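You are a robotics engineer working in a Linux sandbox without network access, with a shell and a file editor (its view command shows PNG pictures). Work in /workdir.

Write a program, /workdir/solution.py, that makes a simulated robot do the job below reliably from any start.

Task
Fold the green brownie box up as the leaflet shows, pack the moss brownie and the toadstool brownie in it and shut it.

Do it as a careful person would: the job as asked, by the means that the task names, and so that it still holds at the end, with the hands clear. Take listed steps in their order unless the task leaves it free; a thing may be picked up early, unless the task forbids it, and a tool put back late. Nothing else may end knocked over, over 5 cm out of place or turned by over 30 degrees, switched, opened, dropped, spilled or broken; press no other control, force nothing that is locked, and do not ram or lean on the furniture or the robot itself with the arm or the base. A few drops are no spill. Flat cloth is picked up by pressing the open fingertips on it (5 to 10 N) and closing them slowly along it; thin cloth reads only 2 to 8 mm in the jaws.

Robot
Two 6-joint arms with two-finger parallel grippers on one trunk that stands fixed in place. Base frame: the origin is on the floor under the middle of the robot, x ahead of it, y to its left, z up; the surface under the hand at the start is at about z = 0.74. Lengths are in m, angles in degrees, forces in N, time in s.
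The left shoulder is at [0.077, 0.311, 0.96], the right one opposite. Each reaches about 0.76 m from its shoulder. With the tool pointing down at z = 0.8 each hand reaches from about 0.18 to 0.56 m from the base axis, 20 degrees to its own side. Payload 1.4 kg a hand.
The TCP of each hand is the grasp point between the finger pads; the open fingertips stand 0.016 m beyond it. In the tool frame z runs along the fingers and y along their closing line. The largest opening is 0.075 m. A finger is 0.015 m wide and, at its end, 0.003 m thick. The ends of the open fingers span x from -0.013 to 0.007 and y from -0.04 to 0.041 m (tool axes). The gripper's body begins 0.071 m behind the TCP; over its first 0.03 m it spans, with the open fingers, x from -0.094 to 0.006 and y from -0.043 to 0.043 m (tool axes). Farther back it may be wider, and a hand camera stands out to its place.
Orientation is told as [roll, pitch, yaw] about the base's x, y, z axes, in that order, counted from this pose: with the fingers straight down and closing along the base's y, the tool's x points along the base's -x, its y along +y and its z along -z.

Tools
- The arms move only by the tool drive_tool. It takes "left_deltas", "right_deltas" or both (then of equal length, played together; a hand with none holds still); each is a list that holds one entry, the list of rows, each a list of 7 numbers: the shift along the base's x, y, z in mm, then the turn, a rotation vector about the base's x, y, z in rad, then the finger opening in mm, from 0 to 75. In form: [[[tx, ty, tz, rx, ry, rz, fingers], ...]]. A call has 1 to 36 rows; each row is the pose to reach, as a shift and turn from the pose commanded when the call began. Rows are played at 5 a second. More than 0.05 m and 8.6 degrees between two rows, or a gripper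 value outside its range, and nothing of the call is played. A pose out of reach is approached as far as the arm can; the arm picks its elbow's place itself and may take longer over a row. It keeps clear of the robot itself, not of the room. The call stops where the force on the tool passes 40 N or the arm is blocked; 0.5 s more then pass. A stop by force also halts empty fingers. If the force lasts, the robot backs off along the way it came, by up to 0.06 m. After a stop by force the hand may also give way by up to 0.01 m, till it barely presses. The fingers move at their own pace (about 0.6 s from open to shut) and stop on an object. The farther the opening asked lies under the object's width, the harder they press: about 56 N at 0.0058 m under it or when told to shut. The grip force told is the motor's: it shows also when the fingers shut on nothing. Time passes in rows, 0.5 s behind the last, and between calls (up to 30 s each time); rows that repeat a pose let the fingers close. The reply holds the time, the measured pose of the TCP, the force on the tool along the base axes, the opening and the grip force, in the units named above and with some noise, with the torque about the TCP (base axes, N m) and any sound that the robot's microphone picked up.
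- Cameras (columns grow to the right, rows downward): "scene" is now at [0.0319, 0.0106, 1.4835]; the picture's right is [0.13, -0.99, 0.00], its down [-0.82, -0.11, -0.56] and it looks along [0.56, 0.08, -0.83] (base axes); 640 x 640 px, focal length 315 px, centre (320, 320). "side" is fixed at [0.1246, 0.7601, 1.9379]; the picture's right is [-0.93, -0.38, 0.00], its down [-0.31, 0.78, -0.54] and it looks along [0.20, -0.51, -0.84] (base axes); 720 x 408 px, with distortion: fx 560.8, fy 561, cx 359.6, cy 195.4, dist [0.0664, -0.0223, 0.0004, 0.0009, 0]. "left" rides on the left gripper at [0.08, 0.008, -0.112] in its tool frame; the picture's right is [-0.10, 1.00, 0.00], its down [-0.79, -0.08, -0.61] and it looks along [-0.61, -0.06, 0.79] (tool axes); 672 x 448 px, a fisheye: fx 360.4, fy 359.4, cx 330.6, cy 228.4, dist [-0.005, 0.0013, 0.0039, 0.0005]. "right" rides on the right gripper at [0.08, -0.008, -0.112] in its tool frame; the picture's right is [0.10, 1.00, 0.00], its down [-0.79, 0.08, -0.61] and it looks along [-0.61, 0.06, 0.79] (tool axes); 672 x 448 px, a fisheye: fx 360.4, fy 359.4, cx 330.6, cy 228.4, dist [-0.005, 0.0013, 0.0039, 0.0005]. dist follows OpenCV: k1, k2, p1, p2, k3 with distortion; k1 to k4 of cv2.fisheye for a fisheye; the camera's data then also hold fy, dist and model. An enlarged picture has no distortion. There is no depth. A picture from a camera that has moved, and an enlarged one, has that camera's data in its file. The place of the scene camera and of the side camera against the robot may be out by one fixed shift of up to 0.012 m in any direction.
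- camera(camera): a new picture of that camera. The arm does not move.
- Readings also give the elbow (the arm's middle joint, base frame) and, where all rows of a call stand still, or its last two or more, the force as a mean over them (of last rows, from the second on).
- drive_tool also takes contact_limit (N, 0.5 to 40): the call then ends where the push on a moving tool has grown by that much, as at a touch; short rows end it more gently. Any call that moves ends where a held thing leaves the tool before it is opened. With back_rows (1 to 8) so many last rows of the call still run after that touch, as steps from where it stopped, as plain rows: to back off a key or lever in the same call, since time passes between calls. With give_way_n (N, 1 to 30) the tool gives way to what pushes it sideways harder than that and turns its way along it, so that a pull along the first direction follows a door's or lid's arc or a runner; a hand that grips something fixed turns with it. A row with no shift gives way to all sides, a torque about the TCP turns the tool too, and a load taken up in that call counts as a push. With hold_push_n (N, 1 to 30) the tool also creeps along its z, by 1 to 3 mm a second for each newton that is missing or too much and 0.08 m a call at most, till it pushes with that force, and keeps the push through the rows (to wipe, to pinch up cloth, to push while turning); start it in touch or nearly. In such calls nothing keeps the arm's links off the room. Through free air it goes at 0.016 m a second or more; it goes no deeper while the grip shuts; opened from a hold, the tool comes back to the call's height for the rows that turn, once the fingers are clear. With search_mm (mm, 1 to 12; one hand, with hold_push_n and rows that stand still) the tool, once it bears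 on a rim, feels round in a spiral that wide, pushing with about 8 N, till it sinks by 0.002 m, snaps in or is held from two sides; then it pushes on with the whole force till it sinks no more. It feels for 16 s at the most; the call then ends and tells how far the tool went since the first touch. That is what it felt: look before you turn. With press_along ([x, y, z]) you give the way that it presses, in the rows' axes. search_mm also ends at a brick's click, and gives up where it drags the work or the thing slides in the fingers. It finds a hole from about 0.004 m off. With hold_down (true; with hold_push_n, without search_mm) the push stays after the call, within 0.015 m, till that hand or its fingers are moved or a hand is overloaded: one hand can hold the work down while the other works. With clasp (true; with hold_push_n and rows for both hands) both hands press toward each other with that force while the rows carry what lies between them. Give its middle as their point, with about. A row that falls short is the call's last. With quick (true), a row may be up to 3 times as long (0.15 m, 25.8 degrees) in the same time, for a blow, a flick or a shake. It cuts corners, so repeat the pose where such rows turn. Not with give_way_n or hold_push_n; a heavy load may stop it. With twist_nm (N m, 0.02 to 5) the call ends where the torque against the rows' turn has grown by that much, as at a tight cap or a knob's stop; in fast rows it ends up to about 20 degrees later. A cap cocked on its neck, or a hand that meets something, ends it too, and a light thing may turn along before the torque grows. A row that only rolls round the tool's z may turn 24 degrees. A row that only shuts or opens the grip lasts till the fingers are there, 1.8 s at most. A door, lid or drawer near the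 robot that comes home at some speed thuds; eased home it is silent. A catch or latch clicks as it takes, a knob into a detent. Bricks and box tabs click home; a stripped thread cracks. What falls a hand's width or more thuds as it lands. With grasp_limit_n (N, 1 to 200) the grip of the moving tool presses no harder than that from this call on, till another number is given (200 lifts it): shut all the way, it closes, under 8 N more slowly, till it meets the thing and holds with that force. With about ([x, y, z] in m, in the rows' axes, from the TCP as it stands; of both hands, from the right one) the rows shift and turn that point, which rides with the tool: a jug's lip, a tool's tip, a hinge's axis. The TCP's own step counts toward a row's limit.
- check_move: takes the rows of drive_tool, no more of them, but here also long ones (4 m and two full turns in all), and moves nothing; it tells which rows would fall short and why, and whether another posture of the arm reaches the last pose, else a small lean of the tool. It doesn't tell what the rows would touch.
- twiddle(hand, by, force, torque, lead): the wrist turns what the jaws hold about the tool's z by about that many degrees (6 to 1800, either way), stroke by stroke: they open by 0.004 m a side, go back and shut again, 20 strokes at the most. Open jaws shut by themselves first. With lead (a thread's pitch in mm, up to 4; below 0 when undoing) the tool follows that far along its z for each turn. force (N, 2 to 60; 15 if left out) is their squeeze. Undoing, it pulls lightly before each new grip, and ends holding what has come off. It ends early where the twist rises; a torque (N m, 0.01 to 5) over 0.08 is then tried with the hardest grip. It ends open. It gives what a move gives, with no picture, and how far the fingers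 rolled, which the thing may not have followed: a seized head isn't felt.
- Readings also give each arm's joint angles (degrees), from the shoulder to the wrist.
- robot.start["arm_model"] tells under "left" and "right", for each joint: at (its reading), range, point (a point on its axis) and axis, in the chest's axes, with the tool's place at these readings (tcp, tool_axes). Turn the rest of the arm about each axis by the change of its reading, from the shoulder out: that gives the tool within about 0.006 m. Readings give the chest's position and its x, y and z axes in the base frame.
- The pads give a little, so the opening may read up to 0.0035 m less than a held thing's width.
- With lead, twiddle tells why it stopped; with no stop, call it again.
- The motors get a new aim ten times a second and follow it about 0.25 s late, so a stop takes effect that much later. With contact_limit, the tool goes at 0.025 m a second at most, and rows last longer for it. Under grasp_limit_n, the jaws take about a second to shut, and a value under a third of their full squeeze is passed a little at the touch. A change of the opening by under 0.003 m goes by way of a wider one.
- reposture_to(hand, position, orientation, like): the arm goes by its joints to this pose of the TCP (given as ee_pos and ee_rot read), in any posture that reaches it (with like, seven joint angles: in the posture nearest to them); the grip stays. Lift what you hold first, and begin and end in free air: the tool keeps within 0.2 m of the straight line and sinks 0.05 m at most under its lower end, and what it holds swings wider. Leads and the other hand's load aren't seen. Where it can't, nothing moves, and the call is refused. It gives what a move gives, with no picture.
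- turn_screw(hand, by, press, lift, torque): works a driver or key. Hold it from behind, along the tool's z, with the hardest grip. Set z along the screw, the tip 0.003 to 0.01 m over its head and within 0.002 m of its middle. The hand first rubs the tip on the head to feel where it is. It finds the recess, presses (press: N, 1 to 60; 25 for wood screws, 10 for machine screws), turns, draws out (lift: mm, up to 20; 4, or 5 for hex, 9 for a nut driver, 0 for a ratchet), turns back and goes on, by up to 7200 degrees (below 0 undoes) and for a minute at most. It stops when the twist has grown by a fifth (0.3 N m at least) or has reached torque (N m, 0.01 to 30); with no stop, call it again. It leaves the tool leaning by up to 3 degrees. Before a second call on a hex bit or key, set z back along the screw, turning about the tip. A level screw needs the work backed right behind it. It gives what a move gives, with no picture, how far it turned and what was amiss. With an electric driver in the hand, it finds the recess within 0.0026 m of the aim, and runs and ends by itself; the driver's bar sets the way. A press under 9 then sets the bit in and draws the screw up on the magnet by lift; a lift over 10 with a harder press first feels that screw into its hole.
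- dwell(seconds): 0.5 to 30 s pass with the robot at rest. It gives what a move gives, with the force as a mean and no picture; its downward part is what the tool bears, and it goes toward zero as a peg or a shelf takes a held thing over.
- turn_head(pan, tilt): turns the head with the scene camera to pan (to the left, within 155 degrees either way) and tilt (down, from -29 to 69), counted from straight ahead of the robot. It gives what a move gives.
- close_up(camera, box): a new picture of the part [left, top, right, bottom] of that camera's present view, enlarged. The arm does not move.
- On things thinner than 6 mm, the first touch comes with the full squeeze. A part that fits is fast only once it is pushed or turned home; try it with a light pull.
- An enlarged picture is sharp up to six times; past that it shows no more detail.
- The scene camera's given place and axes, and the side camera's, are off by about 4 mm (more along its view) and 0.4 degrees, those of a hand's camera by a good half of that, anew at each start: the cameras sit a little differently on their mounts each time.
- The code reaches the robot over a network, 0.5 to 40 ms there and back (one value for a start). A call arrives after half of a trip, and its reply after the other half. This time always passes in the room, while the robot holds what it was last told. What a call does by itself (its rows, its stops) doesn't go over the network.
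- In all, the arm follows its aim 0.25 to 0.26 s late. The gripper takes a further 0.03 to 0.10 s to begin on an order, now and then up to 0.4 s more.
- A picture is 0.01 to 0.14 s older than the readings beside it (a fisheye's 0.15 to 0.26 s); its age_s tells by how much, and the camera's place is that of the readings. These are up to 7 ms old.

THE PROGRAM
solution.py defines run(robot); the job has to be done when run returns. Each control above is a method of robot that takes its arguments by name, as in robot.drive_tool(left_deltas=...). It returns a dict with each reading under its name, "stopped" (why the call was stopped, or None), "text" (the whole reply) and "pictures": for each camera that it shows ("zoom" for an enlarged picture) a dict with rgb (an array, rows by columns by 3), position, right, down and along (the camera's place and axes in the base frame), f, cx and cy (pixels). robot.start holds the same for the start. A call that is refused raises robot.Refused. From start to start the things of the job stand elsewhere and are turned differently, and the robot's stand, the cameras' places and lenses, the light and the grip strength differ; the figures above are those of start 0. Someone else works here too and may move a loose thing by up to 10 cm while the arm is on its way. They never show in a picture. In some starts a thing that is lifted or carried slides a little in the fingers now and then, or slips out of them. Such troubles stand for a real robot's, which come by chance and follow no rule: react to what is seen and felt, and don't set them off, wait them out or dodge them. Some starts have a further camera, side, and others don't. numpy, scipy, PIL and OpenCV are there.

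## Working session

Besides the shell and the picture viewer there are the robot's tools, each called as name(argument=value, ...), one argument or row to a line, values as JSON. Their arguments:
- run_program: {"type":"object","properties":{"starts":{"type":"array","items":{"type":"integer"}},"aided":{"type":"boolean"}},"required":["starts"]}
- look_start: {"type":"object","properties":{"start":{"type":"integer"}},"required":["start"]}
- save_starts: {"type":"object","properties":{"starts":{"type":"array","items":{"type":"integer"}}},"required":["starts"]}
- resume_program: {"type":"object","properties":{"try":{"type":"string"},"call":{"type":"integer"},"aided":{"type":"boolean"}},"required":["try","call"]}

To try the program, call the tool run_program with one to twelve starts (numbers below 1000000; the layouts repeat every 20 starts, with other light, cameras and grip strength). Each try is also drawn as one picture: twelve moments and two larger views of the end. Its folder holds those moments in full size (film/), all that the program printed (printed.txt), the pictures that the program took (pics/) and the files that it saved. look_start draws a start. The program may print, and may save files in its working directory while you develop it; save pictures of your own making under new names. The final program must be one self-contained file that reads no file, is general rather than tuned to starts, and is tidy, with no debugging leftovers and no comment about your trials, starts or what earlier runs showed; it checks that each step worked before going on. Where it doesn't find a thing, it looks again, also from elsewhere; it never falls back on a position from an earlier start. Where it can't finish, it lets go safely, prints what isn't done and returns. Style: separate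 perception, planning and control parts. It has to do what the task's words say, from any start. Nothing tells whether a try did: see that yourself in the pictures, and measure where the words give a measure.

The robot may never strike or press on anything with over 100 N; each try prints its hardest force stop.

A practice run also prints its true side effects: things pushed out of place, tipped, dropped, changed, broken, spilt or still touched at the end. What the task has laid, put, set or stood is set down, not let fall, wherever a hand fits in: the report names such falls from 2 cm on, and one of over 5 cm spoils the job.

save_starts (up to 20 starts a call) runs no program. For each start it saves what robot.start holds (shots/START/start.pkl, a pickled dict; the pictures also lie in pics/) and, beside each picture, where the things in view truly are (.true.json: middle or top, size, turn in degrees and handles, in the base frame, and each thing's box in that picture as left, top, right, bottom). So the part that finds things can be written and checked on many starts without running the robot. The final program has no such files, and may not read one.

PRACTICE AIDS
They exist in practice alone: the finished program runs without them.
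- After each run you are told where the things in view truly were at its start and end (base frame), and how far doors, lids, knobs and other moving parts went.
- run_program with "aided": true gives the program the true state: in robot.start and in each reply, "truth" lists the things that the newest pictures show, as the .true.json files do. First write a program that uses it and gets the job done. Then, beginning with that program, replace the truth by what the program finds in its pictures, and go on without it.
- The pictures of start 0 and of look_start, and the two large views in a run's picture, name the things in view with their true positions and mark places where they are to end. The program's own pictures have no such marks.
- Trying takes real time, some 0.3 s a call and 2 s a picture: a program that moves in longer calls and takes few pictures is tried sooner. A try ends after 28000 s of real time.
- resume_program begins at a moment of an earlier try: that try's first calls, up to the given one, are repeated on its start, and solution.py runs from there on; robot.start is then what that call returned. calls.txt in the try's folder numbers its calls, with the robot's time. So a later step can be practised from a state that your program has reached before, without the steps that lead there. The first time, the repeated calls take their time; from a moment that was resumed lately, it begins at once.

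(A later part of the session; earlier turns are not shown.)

```bash
cd /workdir; cat dev/src/b_perception.py
```

```text
# ===================================================== perception =====================================================

def sample(image, pixels):
    grid = np.float32(np.clip(pixels, -9, 9999)).reshape(len(pixels), -1, 2)
    return cv2.remap(image, grid, None, cv2.INTER_LINEAR).reshape(pixels.shape[:-1] + image.shape[2:])


class View:
    """A picture with its camera's model, its hues, and the part of it that the robot doesn't hide."""

    def __init__(self, camera, picture, tools, gaps, tint=None):
        self.camera, self.picture, self.tool = camera, picture, tools.get(camera)
        self.frame = pose(np.column_stack([picture[k] for k in ("right", "down", "along")]),
                          1000 * np.asarray(picture["position"]))
        rgb = cv2.GaussianBlur(picture["rgb"].astype(np.float32), (0, 0), 0.8) + 3
        hues = np.log(rgb[..., 1:2] / rgb[..., ::2])  # green over red, green over blue
        self.tint = self._tint(hues) if tint is None else tint
        self.hues = hues - self.tint
        self.green = np.clip(self.hues[..., 0] / 0.2, 0, 1)
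        self.clear = np.zeros(self.green.shape, np.uint8)
        self.clear[3:-3, 3:-3] = 1
        for hand in HANDS:
            solids = arm_solids(hand, tools[hand], gaps[hand])
            self._hide(*((solids[:9], 3) if hand == camera else (solids, 12)))
        if camera == "scene":
            self._hide([PLATFORM], 10)

    def pixels(self, points):
        """Where points given in the camera's frame show."""
        p, depth = self.picture, points[..., 2:]
        if p.get("model") == "fisheye":
            radius = np.linalg.norm(points[..., :2], axis=-1, keepdims=True) + 1e-9
            angle = np.arctan2(radius, depth)
            depth = radius / (angle * np.polyval([*p["dist"][::-1], 1], np.minimum(angle, 1.4) ** 2))
        return points[..., :2] / np.maximum(depth, 1e-3) * [p["f"], p.get("fy", p["f"])] + [p["cx"], p["cy"]]

    def _tint(self, hues):
        """The colour cast, read off the robot's own grey parts."""
        across = np.linspace(-1, 1, 25)
        if self.tool is None:
            points = block(100 + 35 * across, 150 * across, (893,))
        else:
            points = apply(self.tool, block(-15 + 15 * across, 35 * across, (-71,)))
        return np.median(sample(hues, self.pixels(apply(inv(self.frame), points))), axis=0)

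    def _hide(self, solids, margin):
        for solid in solids:
            points = apply(inv(self.frame), solid)
            points = points[points[:, 2] > 15]
            if len(points) > 2:
                grown = self.pixels(points[:, None] + margin * block((-1, 1), (-1, 1), (0,))).reshape(-1, 2)
                cv2.fillConvexPoly(self.clear, cv2.convexHull(np.int32(np.clip(grown, -5000, 5000))), 0)


def best_match(view, frame, likeness, centre, reach, step, shapes):
    """Slides shapes over a level plane, by up to `reach` from the centre, to where the picture is most like them.

    frame is the camera's pose, likeness runs from 0 to 1 over the picture, and shapes maps a yaw to polygons round
    the origin. Gives the share of the best shape that is borne out, and its pose."""
    size = int(max(np.abs(p).max() for polygons in shapes.values() for p in polygons) / step) + 6
    offsets = step * np.arange(-int(reach / step) - size, int(reach / step) + size + 1)
    grid = centre + np.dstack([*np.meshgrid(offsets, offsets), np.zeros((len(offsets),) * 2)])
    evidence = sample(np.float32((2 * likeness - 1) * view.clear), view.pixels(apply(inv(frame), grid)))
    best = (-np.inf, None)
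    for yaw, polygons in shapes.items():
        fine = np.zeros((8 * size + 4,) * 2, np.uint8)
        for polygon in polygons:
            cv2.fillPoly(fine, [np.int32(64 * (polygon / step + size) + 24)], 1, shift=4)
        inside, grown = (cv2.resize(np.float32(m), None, fx=0.25, fy=0.25, interpolation=cv2.INTER_AREA)
                         for m in (fine, cv2.distanceTransform(1 - fine, cv2.DIST_L2, 5) < 14))
        scores = cv2.matchTemplate(evidence, 2 * inside - grown, cv2.TM_CCORR) / grown.sum()
        _, score, _, (column, row) = cv2.minMaxLoc(scores)
        if score > best[0]:
            best = (score, pose(turn(Z, yaw), grid[row + size, column + size]))
    return best


def match_card(view, frame, base, angles, reach, yaws):
    """Searches the table round the base's pose for the card's silhouette."""
    eye, shapes = frame[:3, 3], {}
    for yaw in bearing(base[:3, 0]) + np.asarray(yaws):
        outlines = panel_outlines(on_table(*base[:2, 3], yaw), angles)
        shapes[yaw] = [(eye + (p - eye) * (eye[2] - TABLE) / (eye[2] - p[:, 2:]))[:, :2] - base[:2, 3] for p in outlines]
    likeness = view.green * (view.hues[..., 1] < 0.55)
    return best_match(view, frame, likeness, flattened(base)[:3, 3], reach, 5, shapes)


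def match_brownie(view, frame, name, top, reach, step, yaws):
    """Searches round the point `top` for a brownie's icing; the pose's x runs along its short side."""
    over_red, over_blue = np.moveaxis(view.hues, 2, 0)
    if name == "moss brownie":
        likeness = np.clip((over_blue - 0.28) / 0.2, 0, 1) * np.clip(1 - np.abs(over_red - 0.13) / 0.2, 0, 0.5) * 2
    else:
        dots = int(view.picture["f"] * 9 / np.linalg.norm(frame[:3, 3] - top)) | 1
        likeness = cv2.morphologyEx(np.clip((-over_red - 0.35) / 0.25, 0, 1) * (over_blue < 0.3), cv2.MORPH_CLOSE,
                                    cv2.getStructuringElement(cv2.MORPH_ELLIPSE, (dots, dots)))
    corners = np.array([(-1, -1), (1, -1), (1, 1), (-1, 1)]) * BROWNIE[:2] / 2
    shapes = {yaw: [corners @ turn(Z, yaw)[:2, :2].T] for yaw in yaws}
    return best_match(view, frame, likeness, np.asarray(top, float), reach, step, shapes)


def match_fingertip(view, corners, way):
    """By how many pixels a finger's outline shows off these corners (in the tool's frame), and how clearly."""
    corners = view.pixels(apply(inv(view.frame) @ view.tool, corners))
    pixels = np.vstack([np.linspace(a, b, 9)[1:-1] for a, b in zip(corners, corners[1:])])
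    along = np.repeat(np.diff(corners, axis=0), 7, axis=0)
    normals = along[:, ::-1] * [way, -way] / np.linalg.norm(along, axis=1, keepdims=True)
    light = np.sqrt(cv2.GaussianBlur(np.float32(view.picture["rgb"][..., 1]), (0, 0), 1))
    offsets = block(np.arange(-20, 20.1, 0.5), np.arange(-20, 20.1, 0.5), (0,))[:, :2]
    slopes = sample(np.dstack(np.gradient(light)[::-1]), pixels + offsets[:, None])
    scores = np.sqrt(np.maximum(0, (slopes * normals).sum(2))).mean(1)
    return offsets[scores.argmax()], scores.max()


def card_solids():
    """Per panel its bounding planes and which of them are green rather than a cut rim; points along all edges."""
    planes, green = np.zeros((len(PANELS), 10, 4)), np.ones((len(PANELS), 10), bool)
    planes[..., 3], edges = -1, []
    for k, (name, (_, _, _, outline)) in enumerate(PANELS.items()):
        sides = ConvexHull(outline).equations
        creases = [(*way, offset) for n, (parent, way, offset, _) in PANELS.items() if parent and name in (n, parent)]
        planes[k, :2 + len(sides)] = [(0, 0, 1, -CARD), (0, 0, -1, 0), *np.insert(sides, 2, 0, axis=1)]
        green[k, 2:2 + len(sides)] = [any(np.allclose(side * [s, s, -s], c) for c in creases for s in (1, -1))
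                                      for side in sides]
        for a, b in zip(np.array(outline), np.roll(outline, -1, 0)):
            length = np.linalg.norm(b - a)
            count = int(length / 4.5)
            edges += [(k, *(a + (b - a) * (i + 0.5) / count), z, *(b - a) / length, 0)
                      for i in range(count) for z in (0, CARD)]
    edges = np.array(edges)
    return planes, green, edges[:, 0].astype(int), edges[:, 1:4], edges[:, 4:]


PLANES, GREEN_PLANES, EDGE_PANEL, EDGE_POINTS, EDGE_TANGENTS = card_solids()


def cast(frames, rays):
    """For rays from the origin: how far along each the card is met, and whether it is green there."""
    normals = PLANES[..., :3] @ frames[:, :3, :3].transpose(0, 2, 1)
    heights = PLANES[..., 3] - (normals @ frames[:, :3, 3:])[..., 0]
    rates = np.float32(normals) @ np.float32(rays.T)
    rates[rates == 0] = 1e-9
    crossings = -np.float32(heights)[..., None] / rates
    entries = np.where(rates < 0, crossings, np.float32(-np.inf))
    depth = entries.max(1)
    depth[(depth < 0) | (depth > np.where(rates > 0, crossings, np.float32(np.inf)).min(1))] = np.inf
    panel, ray = depth.argmin(0), np.arange(len(rays))
    depth = depth[panel, ray]
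    return depth, GREEN_PLANES[panel, entries[panel, :, ray].argmax(1)] & np.isfinite(depth)


def green_borders(view, frames):
    """Points of the card's edges where the picture should pass from green to something else.

    frames are the panels' poses in the camera's frame. Gives panel numbers, points, pixels and outward normals."""
    R = frames[EDGE_PANEL, :3, :3]
    points = (R @ EDGE_POINTS[..., None])[..., 0] + frames[EDGE_PANEL, :3, 3]
    tangents = (R @ EDGE_TANGENTS[..., None])[..., 0]
    pixels = view.pixels(points)
    along = view.pixels(points + tangents) - pixels
    stretch, distance = np.linalg.norm(along, axis=1), np.linalg.norm(points, axis=1)
    keep = (points[:, 2] > 10) & (sample(view.clear, pixels) > 0) & (stretch * distance > 0.15 * view.picture["f"])
    panel, points, pixels, distance = EDGE_PANEL[keep], points[keep], pixels[keep], distance[keep]
    aside = np.cross(tangents[keep], points)
    aside *= (1.3 * distance / view.picture["f"] / np.linalg.norm(aside, axis=1))[:, None]
    depth, green = (np.split(a, 3) for a in cast(frames, np.vstack([points, points + aside, points - aside])))
    normals = (along[keep] / stretch[keep, None])[:, ::-1] * [1, -1]
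    normals *= np.where((((view.pixels(points + aside) - pixels) * normals).sum(1) > 0) == green[2], 1, -1)[:, None]
    keep = (green[1] != green[2]) & (depth[0] > 1 - 2 / distance)
    return panel[keep], points[keep], pixels[keep], normals[keep]


class CardFit:
    """Fits the card to the green borders of one picture, from a first guess of the unknowns x.

    place(x) gives the panels' poses in the camera's frame; the unknowns are scaled to be standard normal."""
    SHARE = 6.0     # so many neighbouring edge points count as one measurement
    CLUTTER = 0.15  # strength of a border that is as likely chance as not
    INSET = 0.7     # pixels by which the border shows inside the card

    def __init__(self, view, place, guess):
        self.view, self.place, self.x = view, place, np.array(guess, float)
        self.slope = np.float32(np.dstack(np.gradient(view.green)[::-1]) * view.clear[..., None])
        self.covariance, self.found, self.score = np.eye(len(guess)), np.zeros(0, bool), -np.inf
        for scatter, tries, widths in ((1.0, 50, (10, 5, 2.5)), (0.35, 20, (5, 2.5, 1.5)), (0, 1, (2.5, 1.5))):
            self._improve(scatter, tries, widths)

    def _improve(self, scatter, tries, widths):
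        frames = self.place(self.x)
        panel, points, pixels, normals = green_borders(self.view, frames)
        if len(panel) < 10:
            self.found, self.score = np.zeros(0, bool), -np.inf
            return
        J = np.zeros((len(panel), len(self.x)))
        for k, nudge in enumerate(0.01 * np.eye(len(self.x))):
            change = (self.place(self.x + nudge) @ np.linalg.inv(frames))[panel]
            moved = (change[:, :3, :3] @ points[..., None])[..., 0] + change[:, :3, 3]
            J[:, k] = ((self.view.pixels(moved) - pixels) * normals).sum(1) / 0.01
        reach = int(min(110, 12 + 2.5 * scatter * np.percentile(np.linalg.norm(J, axis=1), 90)))
        offsets = np.arange(-reach, reach + 1) - self.INSET
        slope = sample(self.slope, pixels[:, None] + offsets[:, None] * normals[:, None])
        drop = np.maximum(0, -(slope * normals[:, None]).sum(2))
        drop *= (drop / (np.linalg.norm(slope, axis=2) + 1e-6)) ** 6
        steps = np.random.default_rng(0).normal(size=(tries, len(self.x)))
        steps *= scatter * np.sqrt(np.linspace(0, 1.5, tries))[:, None]
        rows = np.arange(len(J))
        for width in widths:
            mass = gaussian_filter1d(drop, width, mode="constant") * width * np.sqrt(2 * np.pi)
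            pull = width ** 2 * np.gradient(np.log(mass + 1e-4), axis=1)
            for _ in range(5):
                moved = steps @ J.T
                index = np.clip(np.rint(moved), -reach, reach).astype(int)
                support = np.minimum(mass[rows, index + reach], 1) * (np.abs(moved) < reach)
                weights = support / (support + self.CLUTTER) / (self.SHARE * width ** 2)
                normal = (J.T * weights[:, None]) @ J + np.eye(len(self.x))
                target = (weights * (index + pull[rows, index + reach])) @ J - self.x
                steps = np.linalg.solve(normal, target[..., None])[..., 0]
        scores = np.log((support + self.CLUTTER) / (3 * self.CLUTTER)).sum(1) / self.SHARE
        scores -= ((self.x + steps) ** 2).sum(1) / 2
        best = scores.argmax()
        self.x, self.covariance = self.x + steps[best], np.linalg.inv(normal[best])
        self.found, self.score = support[best] > 0.3, scores[best]

    def convincing(self):
        return self.found.sum() >= 25 and self.found.mean() > 0.55 and self.score > 0

    def contrary(self):
        return len(self.found) >= 80 and self.found.mean() < 0.42


class Belief:
    """The card's place and crease angles and the errors of the arms and cameras, in one Kalman filter."""
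    PARTS = {"left": np.arange(12), "right": np.arange(12, 24), "scene": np.arange(24, 30), "slack": np.arange(30, 36),
             "card": np.arange(36, 42), "creases": np.arange(42, 42 + len(CREASES))}
    ARM = [0.8, 1.2, 1.5, 2.2, 1.5, 2.2, 1.8, 1.8, 3.2, 0.25, 0.25, 0.25]  # six joints, then the camera's mount
    DRIFT = np.array([0.05, 0.07, 0.12, 0.12, 0.06, 0.06])          # of the joints' errors, from picture to picture
    SLACK = np.array([0.6, 0.6, 0.6, 0.15, 0.15, 0.15])             # what else moves a camera in a single picture

    def __init__(self):
        spreads = [*self.ARM, *self.ARM, 7, 7, 8, 0.4, 0.4, 0.4, *np.zeros(12), *np.full(len(CREASES), 0.3)]
        self.x, self.P, self.base = np.zeros(len(spreads)), np.diag(np.square(spreads)), None

    @property
    def angles(self):
        return dict(zip(CREASES, self.x[self.PARTS["creases"]]))

    def joint_errors(self, hand):
        return self.x[self.PARTS[hand][:6]]

    def put(self, base, slide, swing, lean=0.3):
        """The card is now at this pose, give or take so many millimetres, degrees of yaw and degrees of tilt."""
        self.base = base
        self._reset(self.PARTS["card"], 0, [slide, slide, 1.3 * lean, lean, lean, swing])

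    def stir(self, slide, swing, lean=0.3):
        """The card lies on the table and may have slid."""
        self.base, card = flattened(self.base), self.PARTS["card"]
        self._reset(card[2:5], 0, [1.3 * lean, lean, lean])
        self.P[card, card] += np.square([slide, slide, 0, 0, 0, swing])

    def expect(self, angles, spread):
        self._reset(self.PARTS["creases"][[CREASES.index(name) for name in angles]], list(angles.values()), spread)

    def loosen(self, names, spread):
        index = self.PARTS["creases"][[CREASES.index(name) for name in names]]
        self.P[index, index] += spread ** 2

    def _reset(self, index, mean, spread):
        self.P[index, :] = self.P[:, index] = 0
        self.P[index, index], self.x[index] = np.square(spread), mean

    def camera(self, view, x=None):
        """Where the view's camera truly is."""
        x = self.x if x is None else x
        errors, slack = x[self.PARTS[view.camera]], x[self.PARTS["slack"]]
        if view.tool is None:
            return twist(errors + slack * [1, 1, 1, 0, 0, 0], view.frame[:3, 3]) @ view.frame
        tool = tool_pose(view.camera, inverse_kinematics(view.camera, view.tool) + errors[:6])
        return twist(slack, tool[:3, 3]) @ tool @ inv(view.tool) @ view.frame @ twist(errors[6:])

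    def sight_fingertips(self, view, gap):
        """Learns how a hand's camera sits on its mount from where the open fingertips show; tells if they did."""
        def shown(errors):
            camera = inv(view.tool) @ view.frame @ twist(errors)
            return view.pixels(apply(inv(camera), [corners[2] for corners in fingers])).ravel()

        fingers = [(FINGER_END + gap / 2 * Y) * [1, way, 1] for way in (-1, 1)]
        offsets, scores = zip(*(match_fingertip(view, corners, way) for corners, way in zip(fingers, (-1, 1))))
        if min(scores) < 0.6 or abs(offsets[0][1] - offsets[1][1]) > 5:
            return False
        mount, H = self.PARTS[view.camera][6:], np.zeros((4, len(self.x)))
        H[:, mount] = np.transpose([shown(0.01 * e) - shown(0 * e) for e in np.eye(6)]) / 0.01
        gain = self.P @ H.T @ np.linalg.inv(H @ self.P @ H.T + 0.6 ** 2 * np.eye(4))
        self._correct(gain @ (np.ravel(offsets) - H @ self.x), gain @ H @ self.P)
        return True

    def _correct(self, change, certainty):
        self.x += change
        self.P -= certainty
        if self.base is not None:
            self.base = self.base @ twist(self.x[self.PARTS["card"]])
        self.x[self.PARTS["card"]] = self.x[self.PARTS["slack"]] = 0

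    def absorb(self, view, loaded=False, guesses=()):
        """Learns from a picture if the card can be fitted to it; gives the fit. guesses: other likely crease angles."""
        card, creases = self.PARTS["card"], self.PARTS["creases"]
        self._reset(self.PARTS["slack"], 0, self.SLACK * (4 if loaded else 1))
        if view.tool is not None:
            joints = self.PARTS[view.camera][:6]
            self.P[joints, joints] += self.DRIFT ** 2

        def seen(x):
            return inv(self.camera(view, x)) @ self.base @ twist(x[card])

        def place(u):
            change = L @ u
            angles = dict(zip(CREASES, self.x[creases] + change[6:]))
            return np.array(list(panel_poses(expected @ twist(change[:6]), angles).values()))

        expected, A = seen(self.x), np.zeros((6 + len(creases), len(self.x)))
        A[6:, creases] = np.eye(len(creases))
        for k in (*self.PARTS[view.camera], *self.PARTS["slack"], *card):
            D = inv(expected) @ seen(self.x + 0.01 * np.eye(len(self.x))[k])
            A[:6, k] = np.r_[D[:3, 3], np.degrees(rotvec(D[:3, :3]))] / 0.01
        L = np.linalg.cholesky(A @ self.P @ A.T + 1e-4 * np.eye(len(A)))
        hints = [np.linalg.solve(L, np.r_[np.zeros(6), [guess.get(n, a) - a for n, a in self.angles.items()]])
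                 for guess in ({}, *guesses)]
        scatter = np.random.default_rng(1).normal(size=(2, len(A)))
        fit = max((CardFit(view, place, hint + jump) for hint in hints for jump in (0, *scatter, *-scatter)),
                  key=lambda candidate: candidate.score)
        if fit.convincing():
            gain = np.linalg.solve(L, A @ self.P).T
            self._correct(gain @ fit.x, gain @ (np.eye(len(A)) - fit.covariance) @ gain.T)
        return fit


class Eyes:
    """Takes pictures and keeps the belief up to date with them."""
    HEAD = dict(pan=-3, tilt=62)
    TABLE_MIDDLE = on_table(430, -50, 0)

    def __init__(self, arms, belief):
        self.arms, self.belief, self.overview = arms, belief, None
        self.sighted = set()  # hands whose cameras have seen their own fingertips

    def _view(self, camera, picture, tint=None):
        return View(camera, picture, {h: self.arms.read(h) for h in HANDS}, {h: self.arms.gap(h) for h in HANDS}, tint)

    def view(self, camera):
        view = self._view(camera, self.arms.call("camera", camera=camera)["pictures"][camera])
        if camera in set(HANDS) - self.sighted and self.arms.gap(camera) > 70:
            if self.belief.sight_fingertips(view, self.arms.gap(camera)):
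                self.sighted.add(camera)
        return view

    def face(self, pan=0):
        """Turns the head, so far from its usual place, and takes the whole scene."""
        self.arms.call("turn_head", pan=self.HEAD["pan"] + pan, tilt=self.HEAD["tilt"])
        self.arms.wait(0.5)
        self.overview = self.view("scene")
        return self.overview

    def close_up(self, points, margin=22):
        pixels = self.overview.pixels(apply(inv(self.overview.frame), points))
        size = np.array(self.overview.green.shape[::-1])
        half = min(max(60, np.ptp(pixels, axis=0).max() / 2 + margin), size.min() / 2)
        middle = np.clip((pixels.min(0) + pixels.max(0)) / 2, half, size - half)
        box = [int(edge) for edge in (*middle - half, *middle + half)]
        reply = self.arms.call("close_up", camera="scene", box=box)
        return self._view("scene", reply["pictures"]["zoom"], self.overview.tint)

    def look(self, *cameras, guesses=()):
        """Measures the card with these cameras; if it isn't where it should be, searches for it."""
        self.arms.wait(0.5)  # a picture is older than the readings beside it
        views = [self.close_up(np.vstack(panel_outlines(self.belief.base, self.belief.angles))) if camera == "scene"
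                 else self.view(camera) for camera in cameras]
        if self._absorb(views, guesses):
            return
        found = self.belief.base[2, 2] > 0.99 and self._search(self.view("scene"), self.belief.base, 140, 40, guesses)
        if not found or not self._absorb([view for view in views if view.camera != "scene"], guesses):
            raise Stumble("the card doesn't look as it should")

    def _absorb(self, views, guesses):
        """Whether the views bear the belief out, or at least show too little of the card to speak against it."""
        fits = [self.belief.absorb(view, view.tool is not None and self.arms.loaded(view.camera), guesses)
                for view in views]
        if any(fit.convincing() for fit in fits):
            return not any(fit.contrary() for fit in fits)
        return all(len(fit.found) < 50 for fit in fits)

    def _search(self, view, near, reach, swing, guesses=()):
        share, base = match_card(view, self.belief.camera(view), near, self.belief.angles, reach,
                                 range(-swing, swing + 1, 4))
        if share < 0.2:
            return False
        self.belief.put(base, 10, 4)
        view = self.close_up(np.vstack(panel_outlines(base, self.belief.angles)))
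        return self.belief.absorb(view, False, guesses).convincing()

    def find_card(self):
        """Searches the whole table, with the hands out of the way."""
        for pan in (0, -25, 25):
            if self._search(self.face(pan), self.TABLE_MIDDLE, 350, 180):
                return self.face() if pan else None
        raise Stumble("the card isn't to be seen")

    def find_brownie(self, name):
        """Searches the whole table; gives the pose of the middle of the brownie's underside."""
        top = self.TABLE_MIDDLE[:3, 3] + [0, 120, BOARD + BROWNIE[2]]
        for pan in (0, 30, -25):
            view = self.face(pan)
            share, found = match_brownie(view, self.belief.camera(view), name, top, 400, 4, range(0, 180, 10))
            found = self.measure_brownie(self.close_up(found[None, :3, 3]), name, found) if share > 0.25 else None
            if found is not None:
                break
        if pan:
            self.face()
        if found is None:
            raise Stumble(f"the {name} isn't to be seen")
        return found

    def measure_brownie(self, view, name, near, reach=40):
        """The brownie's pose from a close picture, or None; it lies on the board, in the tray or on the table."""
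        frame, yaw = self.belief.camera(view), bearing(near[:3, 0])
        share, found = match_brownie(view, frame, name, [*near[:2, 3], TABLE + BOARD + BROWNIE[2]], reach, 2,
                                     yaw + np.arange(-30, 31, 5))
        around = apply(found, block((-37, 37), range(-30, 31, 5), (-BROWNIE[2],)))
        pixels = view.pixels(apply(inv(frame), around))
        over_red, over_blue = sample(view.hues, pixels)[sample(view.clear, pixels) > 0].T
        if share < 0.3 or not len(over_red):
            return None
        grey = np.mean((np.abs(over_red) < 0.08) & (np.abs(over_blue) < 0.12))
        ground = TABLE + (CARD if in_tray(self.belief.base, found) else BOARD if grey > 0.3 else 0)
        _, found = match_brownie(view, frame, name, [*found[:2, 3], ground + BROWNIE[2]], 14, 1,
                                 bearing(found[:3, 0]) + np.arange(-4, 4.1))
        return shift(0, 0, -BROWNIE[2]) @ found
```

```bash
cd /workdir; cat dev/src/d_control.py; cat dev/debug.py; cat dev/mk.py; cat dev/ed.py
```

```text
# ====================================================== control =======================================================

class Arms:
    """Drives the soft arms to true poses: makes up for their errors, their friction and their give under load."""
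    STIFFNESS = np.radians([70.0, 70.0, 70.0, 25.0, 10.0, 10.0])  # N m for a degree of lag
    DEAD_BAND = np.array([0.35, 1.2, 1.0, 0.9, 0.8, 0.7])         # lag with which a joint comes to rest
    MOST_LAG, MOST_OFFSET = 9.0, 105.0                            # beyond these the robot takes the arm for blocked

    def __init__(self, robot, belief):
        self.robot, self.belief, self.reading = robot, belief, robot.start
        self.aim = {h: self.read(h) for h in HANDS}
        self.opening = {h: self.gap(h) for h in HANDS}
        self.push = {h: np.zeros(3) for h in HANDS}
        self.band = {h: {1: self.DEAD_BAND.copy(), -1: -self.DEAD_BAND} for h in HANDS}
        self.heard, self.carrying = "", False

    def call(self, name, **arguments):
        try:
            reply = getattr(self.robot, name)(**arguments)
        except self.robot.Refused as refusal:
            raise Stumble(f"{name} was refused: {refusal}") from refusal
        if "left_ee_pos" in reply:
            self.reading = reply
        self.heard += str(reply.get("heard", ""))
        return reply

    def wait(self, seconds):
        self.call("dwell", seconds=seconds)

    def read(self, hand):
        R = Rotation.from_euler("xyz", self.reading[hand + "_ee_rot"], degrees=True).as_matrix() @ TOOL_DOWN
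        return pose(R, 1000 * np.array(self.reading[hand + "_ee_pos"]))

    def joints(self, hand):
        return inverse_kinematics(hand, self.read(hand))

    def pose(self, hand):
        return tool_pose(hand, self.joints(hand) + self.belief.joint_errors(hand))

    def gap(self, hand):
        return 1000 * self.reading[hand + "_finger_gap"]

    def force(self, hand):
        return np.array(self.reading[hand + "_contact_force"])

    def tip_moment(self, hand):
        return np.array(self.reading[hand + "_moment"]) - np.cross(self.read(hand)[:3, :3] @ TIP, self.force(hand)) / 1000

    def loaded(self, hand):
        return np.linalg.norm(self.push[hand]) > 5

    def move(self, pace=30.0, spin=6.0, free=True, **paths):
        """Plays each hand's steps, at most `pace` mm and `spin` degrees a row; `free` says that it touches nothing."""
        planned = {h: self._rows(h, steps, pace, spin) for h, steps in paths.items()}
        before = {h: self.joints(h) for h in paths}
        self._play({h: rows + rows[-1:] for h, (rows, _) in planned.items()})
        for h, (_, way) in planned.items():
            if free and not self.push[h].any():
                self._learn_friction(h, way, before[h])

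    def reach(self, hand, T, gap=None, tolerance=2.0):
        """Moves through free air, and again while the fingertips are off by more than the tolerance."""
        for _ in range(3):
            self.move(**{hand: [Step(T, gap)]})
            if np.linalg.norm(apply(self.pose(hand), TIP) - apply(T, TIP)) < tolerance:
                return

    def travel(self, height, **goals):
        """goals: hand -> (pose, opening)."""
        self.move(46, 8.2, **{h: route(h, self.pose(h), T, height, gap) for h, (T, gap) in goals.items()})

    def swing(self, hand, poses, gap=None):
        self.move(46, 8.2, **{hand: [Step(T, gap) for T in joint_path(hand, [self.pose(hand), *poses])]})

    def press(self, hand, force, rows=4):
        """Presses straight down from where the hand is; with no force it takes the load off."""
        self.move(free=False, **{hand: [Step(self.pose(hand), push=-force * Z, rows=rows)]})

    def slide(self, hand, goal, force):
        """Slides to the goal while it presses down; leads the aim on till the friction gives."""
        way = (goal - self.pose(hand))[:3, 3] * [1, 1, 0]
        way /= np.linalg.norm(way)
        push, aim = force * (0.45 * way - Z), goal
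        self.move(15, **{hand: [Step(self.pose(hand), push=push), Step(aim, push=push)]})
        for _ in range(4):
            short = (goal - self.pose(hand))[:3, 3] * [1, 1, 0]
            if short @ way < 6:
                break
            aim = shift(*short) @ aim
            self.move(15, **{hand: [Step(aim, push=push, rows=2)]})

    def nudge(self, hand, axis, degrees):
        """Turns the aim about the fingertips, whatever the load."""
        self._play({hand: [(about(apply(self.aim[hand], TIP), axis, degrees) @ self.aim[hand], self.opening[hand])]})

    def jaws(self, hand, gap, limit=None, rows=3):
        self._play({hand: [(self.aim[hand], gap)] * rows}, **({"grasp_limit_n": limit} if limit else {}))
        return self.gap(hand)

    def _rows(self, hand, steps, pace, spin):
        """The aims for the steps, and the way that each joint goes last."""
        T, gap, push, rest = self.pose(hand), self.opening[hand], self.push[hand], self.joints(hand)
        low, high = self.band[hand][-1], self.band[hand][1]
        lead = np.clip(inverse_kinematics(hand, self.aim[hand]) - rest, low, high) * (not push.any())
        rows, way = [], np.zeros(6)
        for step in steps:
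            count = int(np.ceil(max(step.rows, *np.divide(apart(T, step.T), [pace, spin]))))
            end_gap = gap if step.gap is None else step.gap
            for s in np.arange(1, count + 1) / count:
                here = blend(T, step.T, s)
                q = inverse_kinematics(hand, here) - self.belief.joint_errors(hand)
                moves = np.abs(q - rest) > 0.12
                way = np.where(moves, np.sign(q - rest), way)
                lead = np.where(moves, np.where(q > rest, high, low), lead)
                rest = np.where(moves, q, rest)
                lag = joint_torques(hand, q, push + (step.push - push) * s, apply(here, step.at)) / self.STIFFNESS
                offset = apart(here, tool_pose(hand, q + lag))[0]
                lag /= max(1.0, abs(lag[1]) / self.MOST_LAG, offset / self.MOST_OFFSET)
                rows.append((tool_pose(hand, q + lead + lag), gap + (end_gap - gap) * s))
            T, gap, push = step.T, end_gap, step.push
        self.push[hand] = push
        return rows, way

    def _learn_friction(self, hand, way, before):
        q = self.joints(hand)
        lag = inverse_kinematics(hand, self.aim[hand]) - q
        for j in np.flatnonzero(way):
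            side = int(way[j])
            band = self.band[hand][side]
            if abs(q[j] - before[j]) > 0.12 or side * lag[j] > side * band[j]:
                band[j] += 0.6 * (side * np.clip(side * lag[j], 0, 2.2 * self.DEAD_BAND[j]) - band[j])

    def _play(self, rows, **options):
        timeline = []
        for k in range(max(map(len, rows.values()))):
            timeline += self._bridged({h: r[min(k, len(r) - 1)] for h, r in rows.items()}, timeline and timeline[-1])
        while timeline:
            chunk, timeline = timeline[:36], timeline[36:]
            wanted = {h: (self.aim[h], self.opening[h]) for h in HANDS}
            deltas = {h + "_deltas": [[self._delta(h, *row[h]) for row in chunk]] for h in chunk[0]}
            reply = self.call("drive_tool", **deltas, **options)
            cut = reply["stopped"] or next((f"{key}: {reply[key]}" for key in reply if "out of reach" in key), None)
            for h in chunk[0]:
                self.aim[h], self.opening[h] = chunk[-1][h]
            if not cut:
                continue
            self.aim = {h: self.read(h) for h in HANDS}
            row = re.search(r"row (\d+)", cut)
            if self.carrying or not row or "held thing left" not in cut:
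                self.push = {h: np.zeros(3) for h in HANDS}
                self.opening.update({h: self.gap(h) for h in chunk[0] if self.opening[h] > self.gap(h)})
                raise Stumble(cut)
            rest = [{**wanted, **later} for later in chunk[int(row.group(1)) - 1:] + timeline]
            timeline = self._bridged(rest[0]) + rest[1:]

    def _bridged(self, row, start=None):
        """The row, cut up into as many as the robot takes."""
        start = start or {h: (self.aim[h], self.opening[h]) for h in row}
        spans = np.array([apart(start[h][0], row[h][0]) for h in row])
        parts = int(np.ceil(max(1, (spans / [48.0, 8.3]).max())))
        return [{h: (blend(start[h][0], row[h][0], i / parts), row[h][1]) for h in row} for i in range(1, parts + 1)]

    def _delta(self, hand, T, gap):
        A = self.aim[hand]
        return [float(n) for n in (*T[:3, 3] - A[:3, 3], *rotvec(T[:3, :3] @ A[:3, :3].T), np.clip(gap, 0, 75))]


# ---- development only ----
import pickle, base64, traceback, sys, time, copy
def fm(v,n=0): return '('+' '.join(f'%.{n}f'%x for x in v)+')'
def ab(n): return {'near wing':'nw','far wing':'fw','front wall':'F','wall top':'T','inner wall':'I','back wall':'B'}.get(n) or ''.join(w[0] for w in n.split())
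class Spy:
    def __init__(s,robot,n): s.r=robot; s.start=robot.start; s.n=n; s.Refused=robot.Refused; s.truth=[]; s.tn=-1; s.calls=[]; s.t=0
    def __getattr__(s,name):
        def f(**k):
            r=getattr(s.r,name)(**k); s.n+=1; s.t=r.get('clock',s.t)
            if 'heard' in r: log('  heard',r['heard'])
            if r.get('stopped'): log('  stopped',r['stopped'][:150])
            t=r.get('truth')
            if t and r.get('pictures'): s.truth=t['things'] if isinstance(t,dict) else t; s.tn=s.n
            s.calls.append((s.n,name,k,{a:b for a,b in r.items() if a not in('pictures','truth','text')},where()))
            return r
        return f
def where():
    f=sys._getframe(); o=[]
    while f:
        if isinstance(f.f_locals.get('self'),Job) and f.f_code.co_name not in('run','attempt','move','<lambda>'): o.append('%s:%d'%(f.f_code.co_name,f.f_lineno))
        f=f.f_back
    return '>'.join(o[::-1])
def log(*a): LOG.write('%d %ds '%(SPY.n,SPY.t)+' '.join(map(str,a))+'\n'); LOG.flush()
def true_state():
    B,ang,oth=None,{},{}
    for t in SPY.truth:
        if t['name']=='green brownie box':
            R=turn(Z,t['yaw']-180)@turn(X,-t['tilt']); B=pose(R,np.array(t['centre'])*1000-R[:,2]*1.5)
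        elif t['name'].startswith('green') and 'now' in t:
            n=t['name'][18:].replace('left','far').replace('right','near').replace('lid w','w').replace('lid f','f')
            if n in CREASES: ang[n]=t['now']
        elif t['name'].endswith(' brownie'): oth[t['name']]=t
    return B,ang,oth
_absorb=Belief.absorb
def absorb(s,view,loaded=False,guesses=()):
    before=copy.deepcopy((s.x,s.P,s.base)); a0=s.angles; b0=s.base; t=time.process_time(); fit=_absorb(s,view,loaded,guesses); t=time.process_time()-t
    B,ang,_=view.truth; a=s.angles; sd=np.sqrt(np.diag(s.P)); sa=dict(zip(CREASES,sd[s.PARTS['creases']]))
    e='' if B is None else 'err%s%+.1f t%.0f/%.0f'%(fm((s.base-B)[:3,3]),(bearing(s.base[:3,0])-bearing(B[:3,0])+180)%360-180,np.degrees(np.arccos(min(1,s.base[2,2]))),np.degrees(np.arccos(B[2,2])))
    ch=' '.join('%s=%.0f~%.0f%s'%(ab(n),a[n],sa[n],'/%.0f'%ang[n] if n in ang else '') for n in CREASES if abs(a[n]-a0[n])>1.5 or abs(a[n]-ang.get(n,a[n]))>2.5 or sa[n]>3.5)
    log(' #%d'%view.n,view.camera[0].upper(),'ok' if fit.convincing() else 'NO','%d*%.2f'%(len(fit.found),fit.found.mean() if len(fit.found) else 0),'%s%.0f'%(fm(s.base[:2,3]),bearing(s.base[:3,0])),'mv%.0f'%apart(b0,s.base)[0],e,ch)
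    VIEWS.append(dict(n=view.n,camera=view.camera,args=view.args,pic={k:v for k,v in view.picture.items() if k!='rgb'},before=before,after=copy.deepcopy((s.x,s.P,s.base)),loaded=loaded,guesses=guesses,truth=view.truth,ok=fit.convincing(),where=where(),cpu=t))
    return fit
Belief.absorb=absorb
_view=Eyes._view
def view_(s,camera,picture,tint=None):
    v=_view(s,camera,picture,tint); v.n=SPY.n; v.truth=true_state(); v.args=({h:s.arms.read(h) for h in HANDS},{h:s.arms.gap(h) for h in HANDS},tint)
    ALL[v.n]=dict(camera=camera,args=v.args,pic={k:x for k,x in picture.items() if k!='rgb'},truth=v.truth,things=SPY.truth,x=s.belief.x.copy(),base=s.belief.base); return v
Eyes._view=view_
_look=Eyes.look
def look(s,*c,**k):
    log('look',where(),' '.join('%s g%.0f F%s'%(h[0],s.arms.gap(h),fm(s.arms.force(h))) for h in HANDS if s.arms.loaded(h) or s.arms.opening[h]==0)); return _look(s,*c,**k)
Eyes.look=look
_sf=Belief.sight_fingertips
def sf(s,view,gap):
    o=_sf(s,view,gap); log('  mount',view.camera,o,fm(s.x[s.PARTS[view.camera][6:]],1)); return o
Belief.sight_fingertips=sf
_mb=Eyes.measure_brownie
def mb(s,view,name,*a,**k):
    T=_mb(s,view,name,*a,**k); t=view.truth[2].get(name)
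    log(' #%d'%view.n,name,None if T is None else fm(T[:3,3])+'%.0f'%(bearing(T[:3,0])%180),'true',t and fm(np.array(t['centre'])*1000-[0,0,10])+'%.0f t%d'%(t['yaw']%180,t['tilt'])); return T
Eyes.measure_brownie=mb
_jaws=Arms.jaws
def jaws(s,hand,gap,limit=None,rows=3):
    g0=s.gap(hand); g=_jaws(s,hand,gap,limit,rows); log('  jaws',hand,'%.1f->%.1f (%.0f,%s)'%(g0,g,gap,limit)); return g
Arms.jaws=jaws
def dump(): pickle.dump(dict(views=VIEWS,states=STATES,calls=SPY.calls,all=ALL),open('log.pkl','wb'))
class Halt(BaseException): pass
_attempt=Job.attempt
def attempt(s,name,step,creases):
    if any(u in name for u in UNTIL) or SPY.t-T0>CAP: raise Halt
    v=s.eyes.overview
    STATES[SPY.n]=copy.deepcopy(dict(n=SPY.n,name=name,belief=s.belief.__dict__,arms={k:x for k,x in s.arms.__dict__.items() if k not in('robot','belief','reading')},job={k:x for k,x in s.__dict__.items() if k not in('belief','arms','eyes')},eyes={k:x for k,x in s.eyes.__dict__.items() if k not in('belief','arms','overview')},overview=v and (v.frame,v.tint,{k:x for k,x in v.picture.items() if k!='rgb'})))
    log('==',name); _attempt(s,name,step,creases); dump()
    log('=> ',' '.join('%s=%.0f'%(ab(n),a) for n,a in s.belief.angles.items() if abs(a)>2))
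Job.attempt=attempt
_recover=Job.recover
def recover(s,*a):
    global TROUBLES
    log('!!',''.join(traceback.format_exception_only(*sys.exc_info()[:2])).strip()[:200],[f.name+':%d'%f.lineno for f in traceback.extract_tb(sys.exc_info()[2])][1:4]); TROUBLES+=1
    if TROUBLES>MAXT: raise Halt
    return _recover(s,*a)
Job.recover=recover
def run(robot):
    global LOG,SPY,VIEWS,STATES,ALL,TROUBLES,T0
    T0=robot.start.get("clock",0)
    st=pickle.loads(base64.b64decode(STATE)) if STATE else None
    LOG=open('log.txt','w'); SPY=Spy(robot,st['n'] if st else 0); VIEWS=[]; STATES={}; ALL={}; TROUBLES=0
    job=Job(SPY)
    if st:
        job.belief.__dict__.update(st['belief']); job.arms.__dict__.update(st['arms']); job.__dict__.update(st['job']); job.eyes.__dict__.update(st['eyes'])
        if st['overview']:
            v=job.eyes.overview=View.__new__(View); v.frame,v.tint,v.picture=st['overview']; v.green=np.zeros((640,640)); v.camera='scene'; v.tool=None
    try: job.run()
    except Halt: print('halted')
    except Exception: log(traceback.format_exc()); print(traceback.format_exc()[-600:])
    log('end', 'left',fm(job.belief.joint_errors('left'),1),'right',fm(job.belief.joint_errors('right'),1)); dump()
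# mk.py [final] [until=a,b] [maxt=N] [from=RUN:CALL]
import sys,glob,os,pickle,base64
D=os.path.dirname(os.path.abspath(__file__)); o=dict((a.split('=')+[''])[:2] for a in sys.argv[1:])
s=''.join(open(f).read() for f in sorted(glob.glob(D+'/src/*.py')))
if 'final' not in o:
    st=b''
    if 'from' in o:
        r,c=o['from'].split(':'); S=pickle.load(open(sorted(glob.glob(f'{D}/../runs/{r}*'))[0]+'/log.pkl','rb'))['states'][int(c)]; print(S['name']); st=base64.b64encode(pickle.dumps(S))
    s+=open(D+'/debug.py').read()+'UNTIL=%r; MAXT=%s; CAP=%s; STATE=%r\n'%([u for u in o.get('until','').split(',') if u],o.get('maxt',3),o.get('cap',1000),st)
    if 'extra' in o: s+=open(D+'/'+o['extra']).read()
compile(s,'s','exec'); open(D+'/../solution.py','w').write(s)
import os
D=os.path.dirname(os.path.abspath(__file__))
def sub(f,a,b):
    p=[D+'/src/'+x for x in os.listdir(D+'/src') if x.startswith(f)][0]; s=open(p).read(); assert s.count(a)==1,(s.count(a),a); open(p,'w').write(s.replace(a,b))
def span(f,a,z,b):
    p=[D+'/src/'+x for x in os.listdir(D+'/src') if x.startswith(f)][0]; s=open(p).read(); assert s.count(a)==1,(s.count(a),a); i=s.index(a); j=s.index(z,i+len(a)); open(p,'w').write(s[:i]+b+s[j:])
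```

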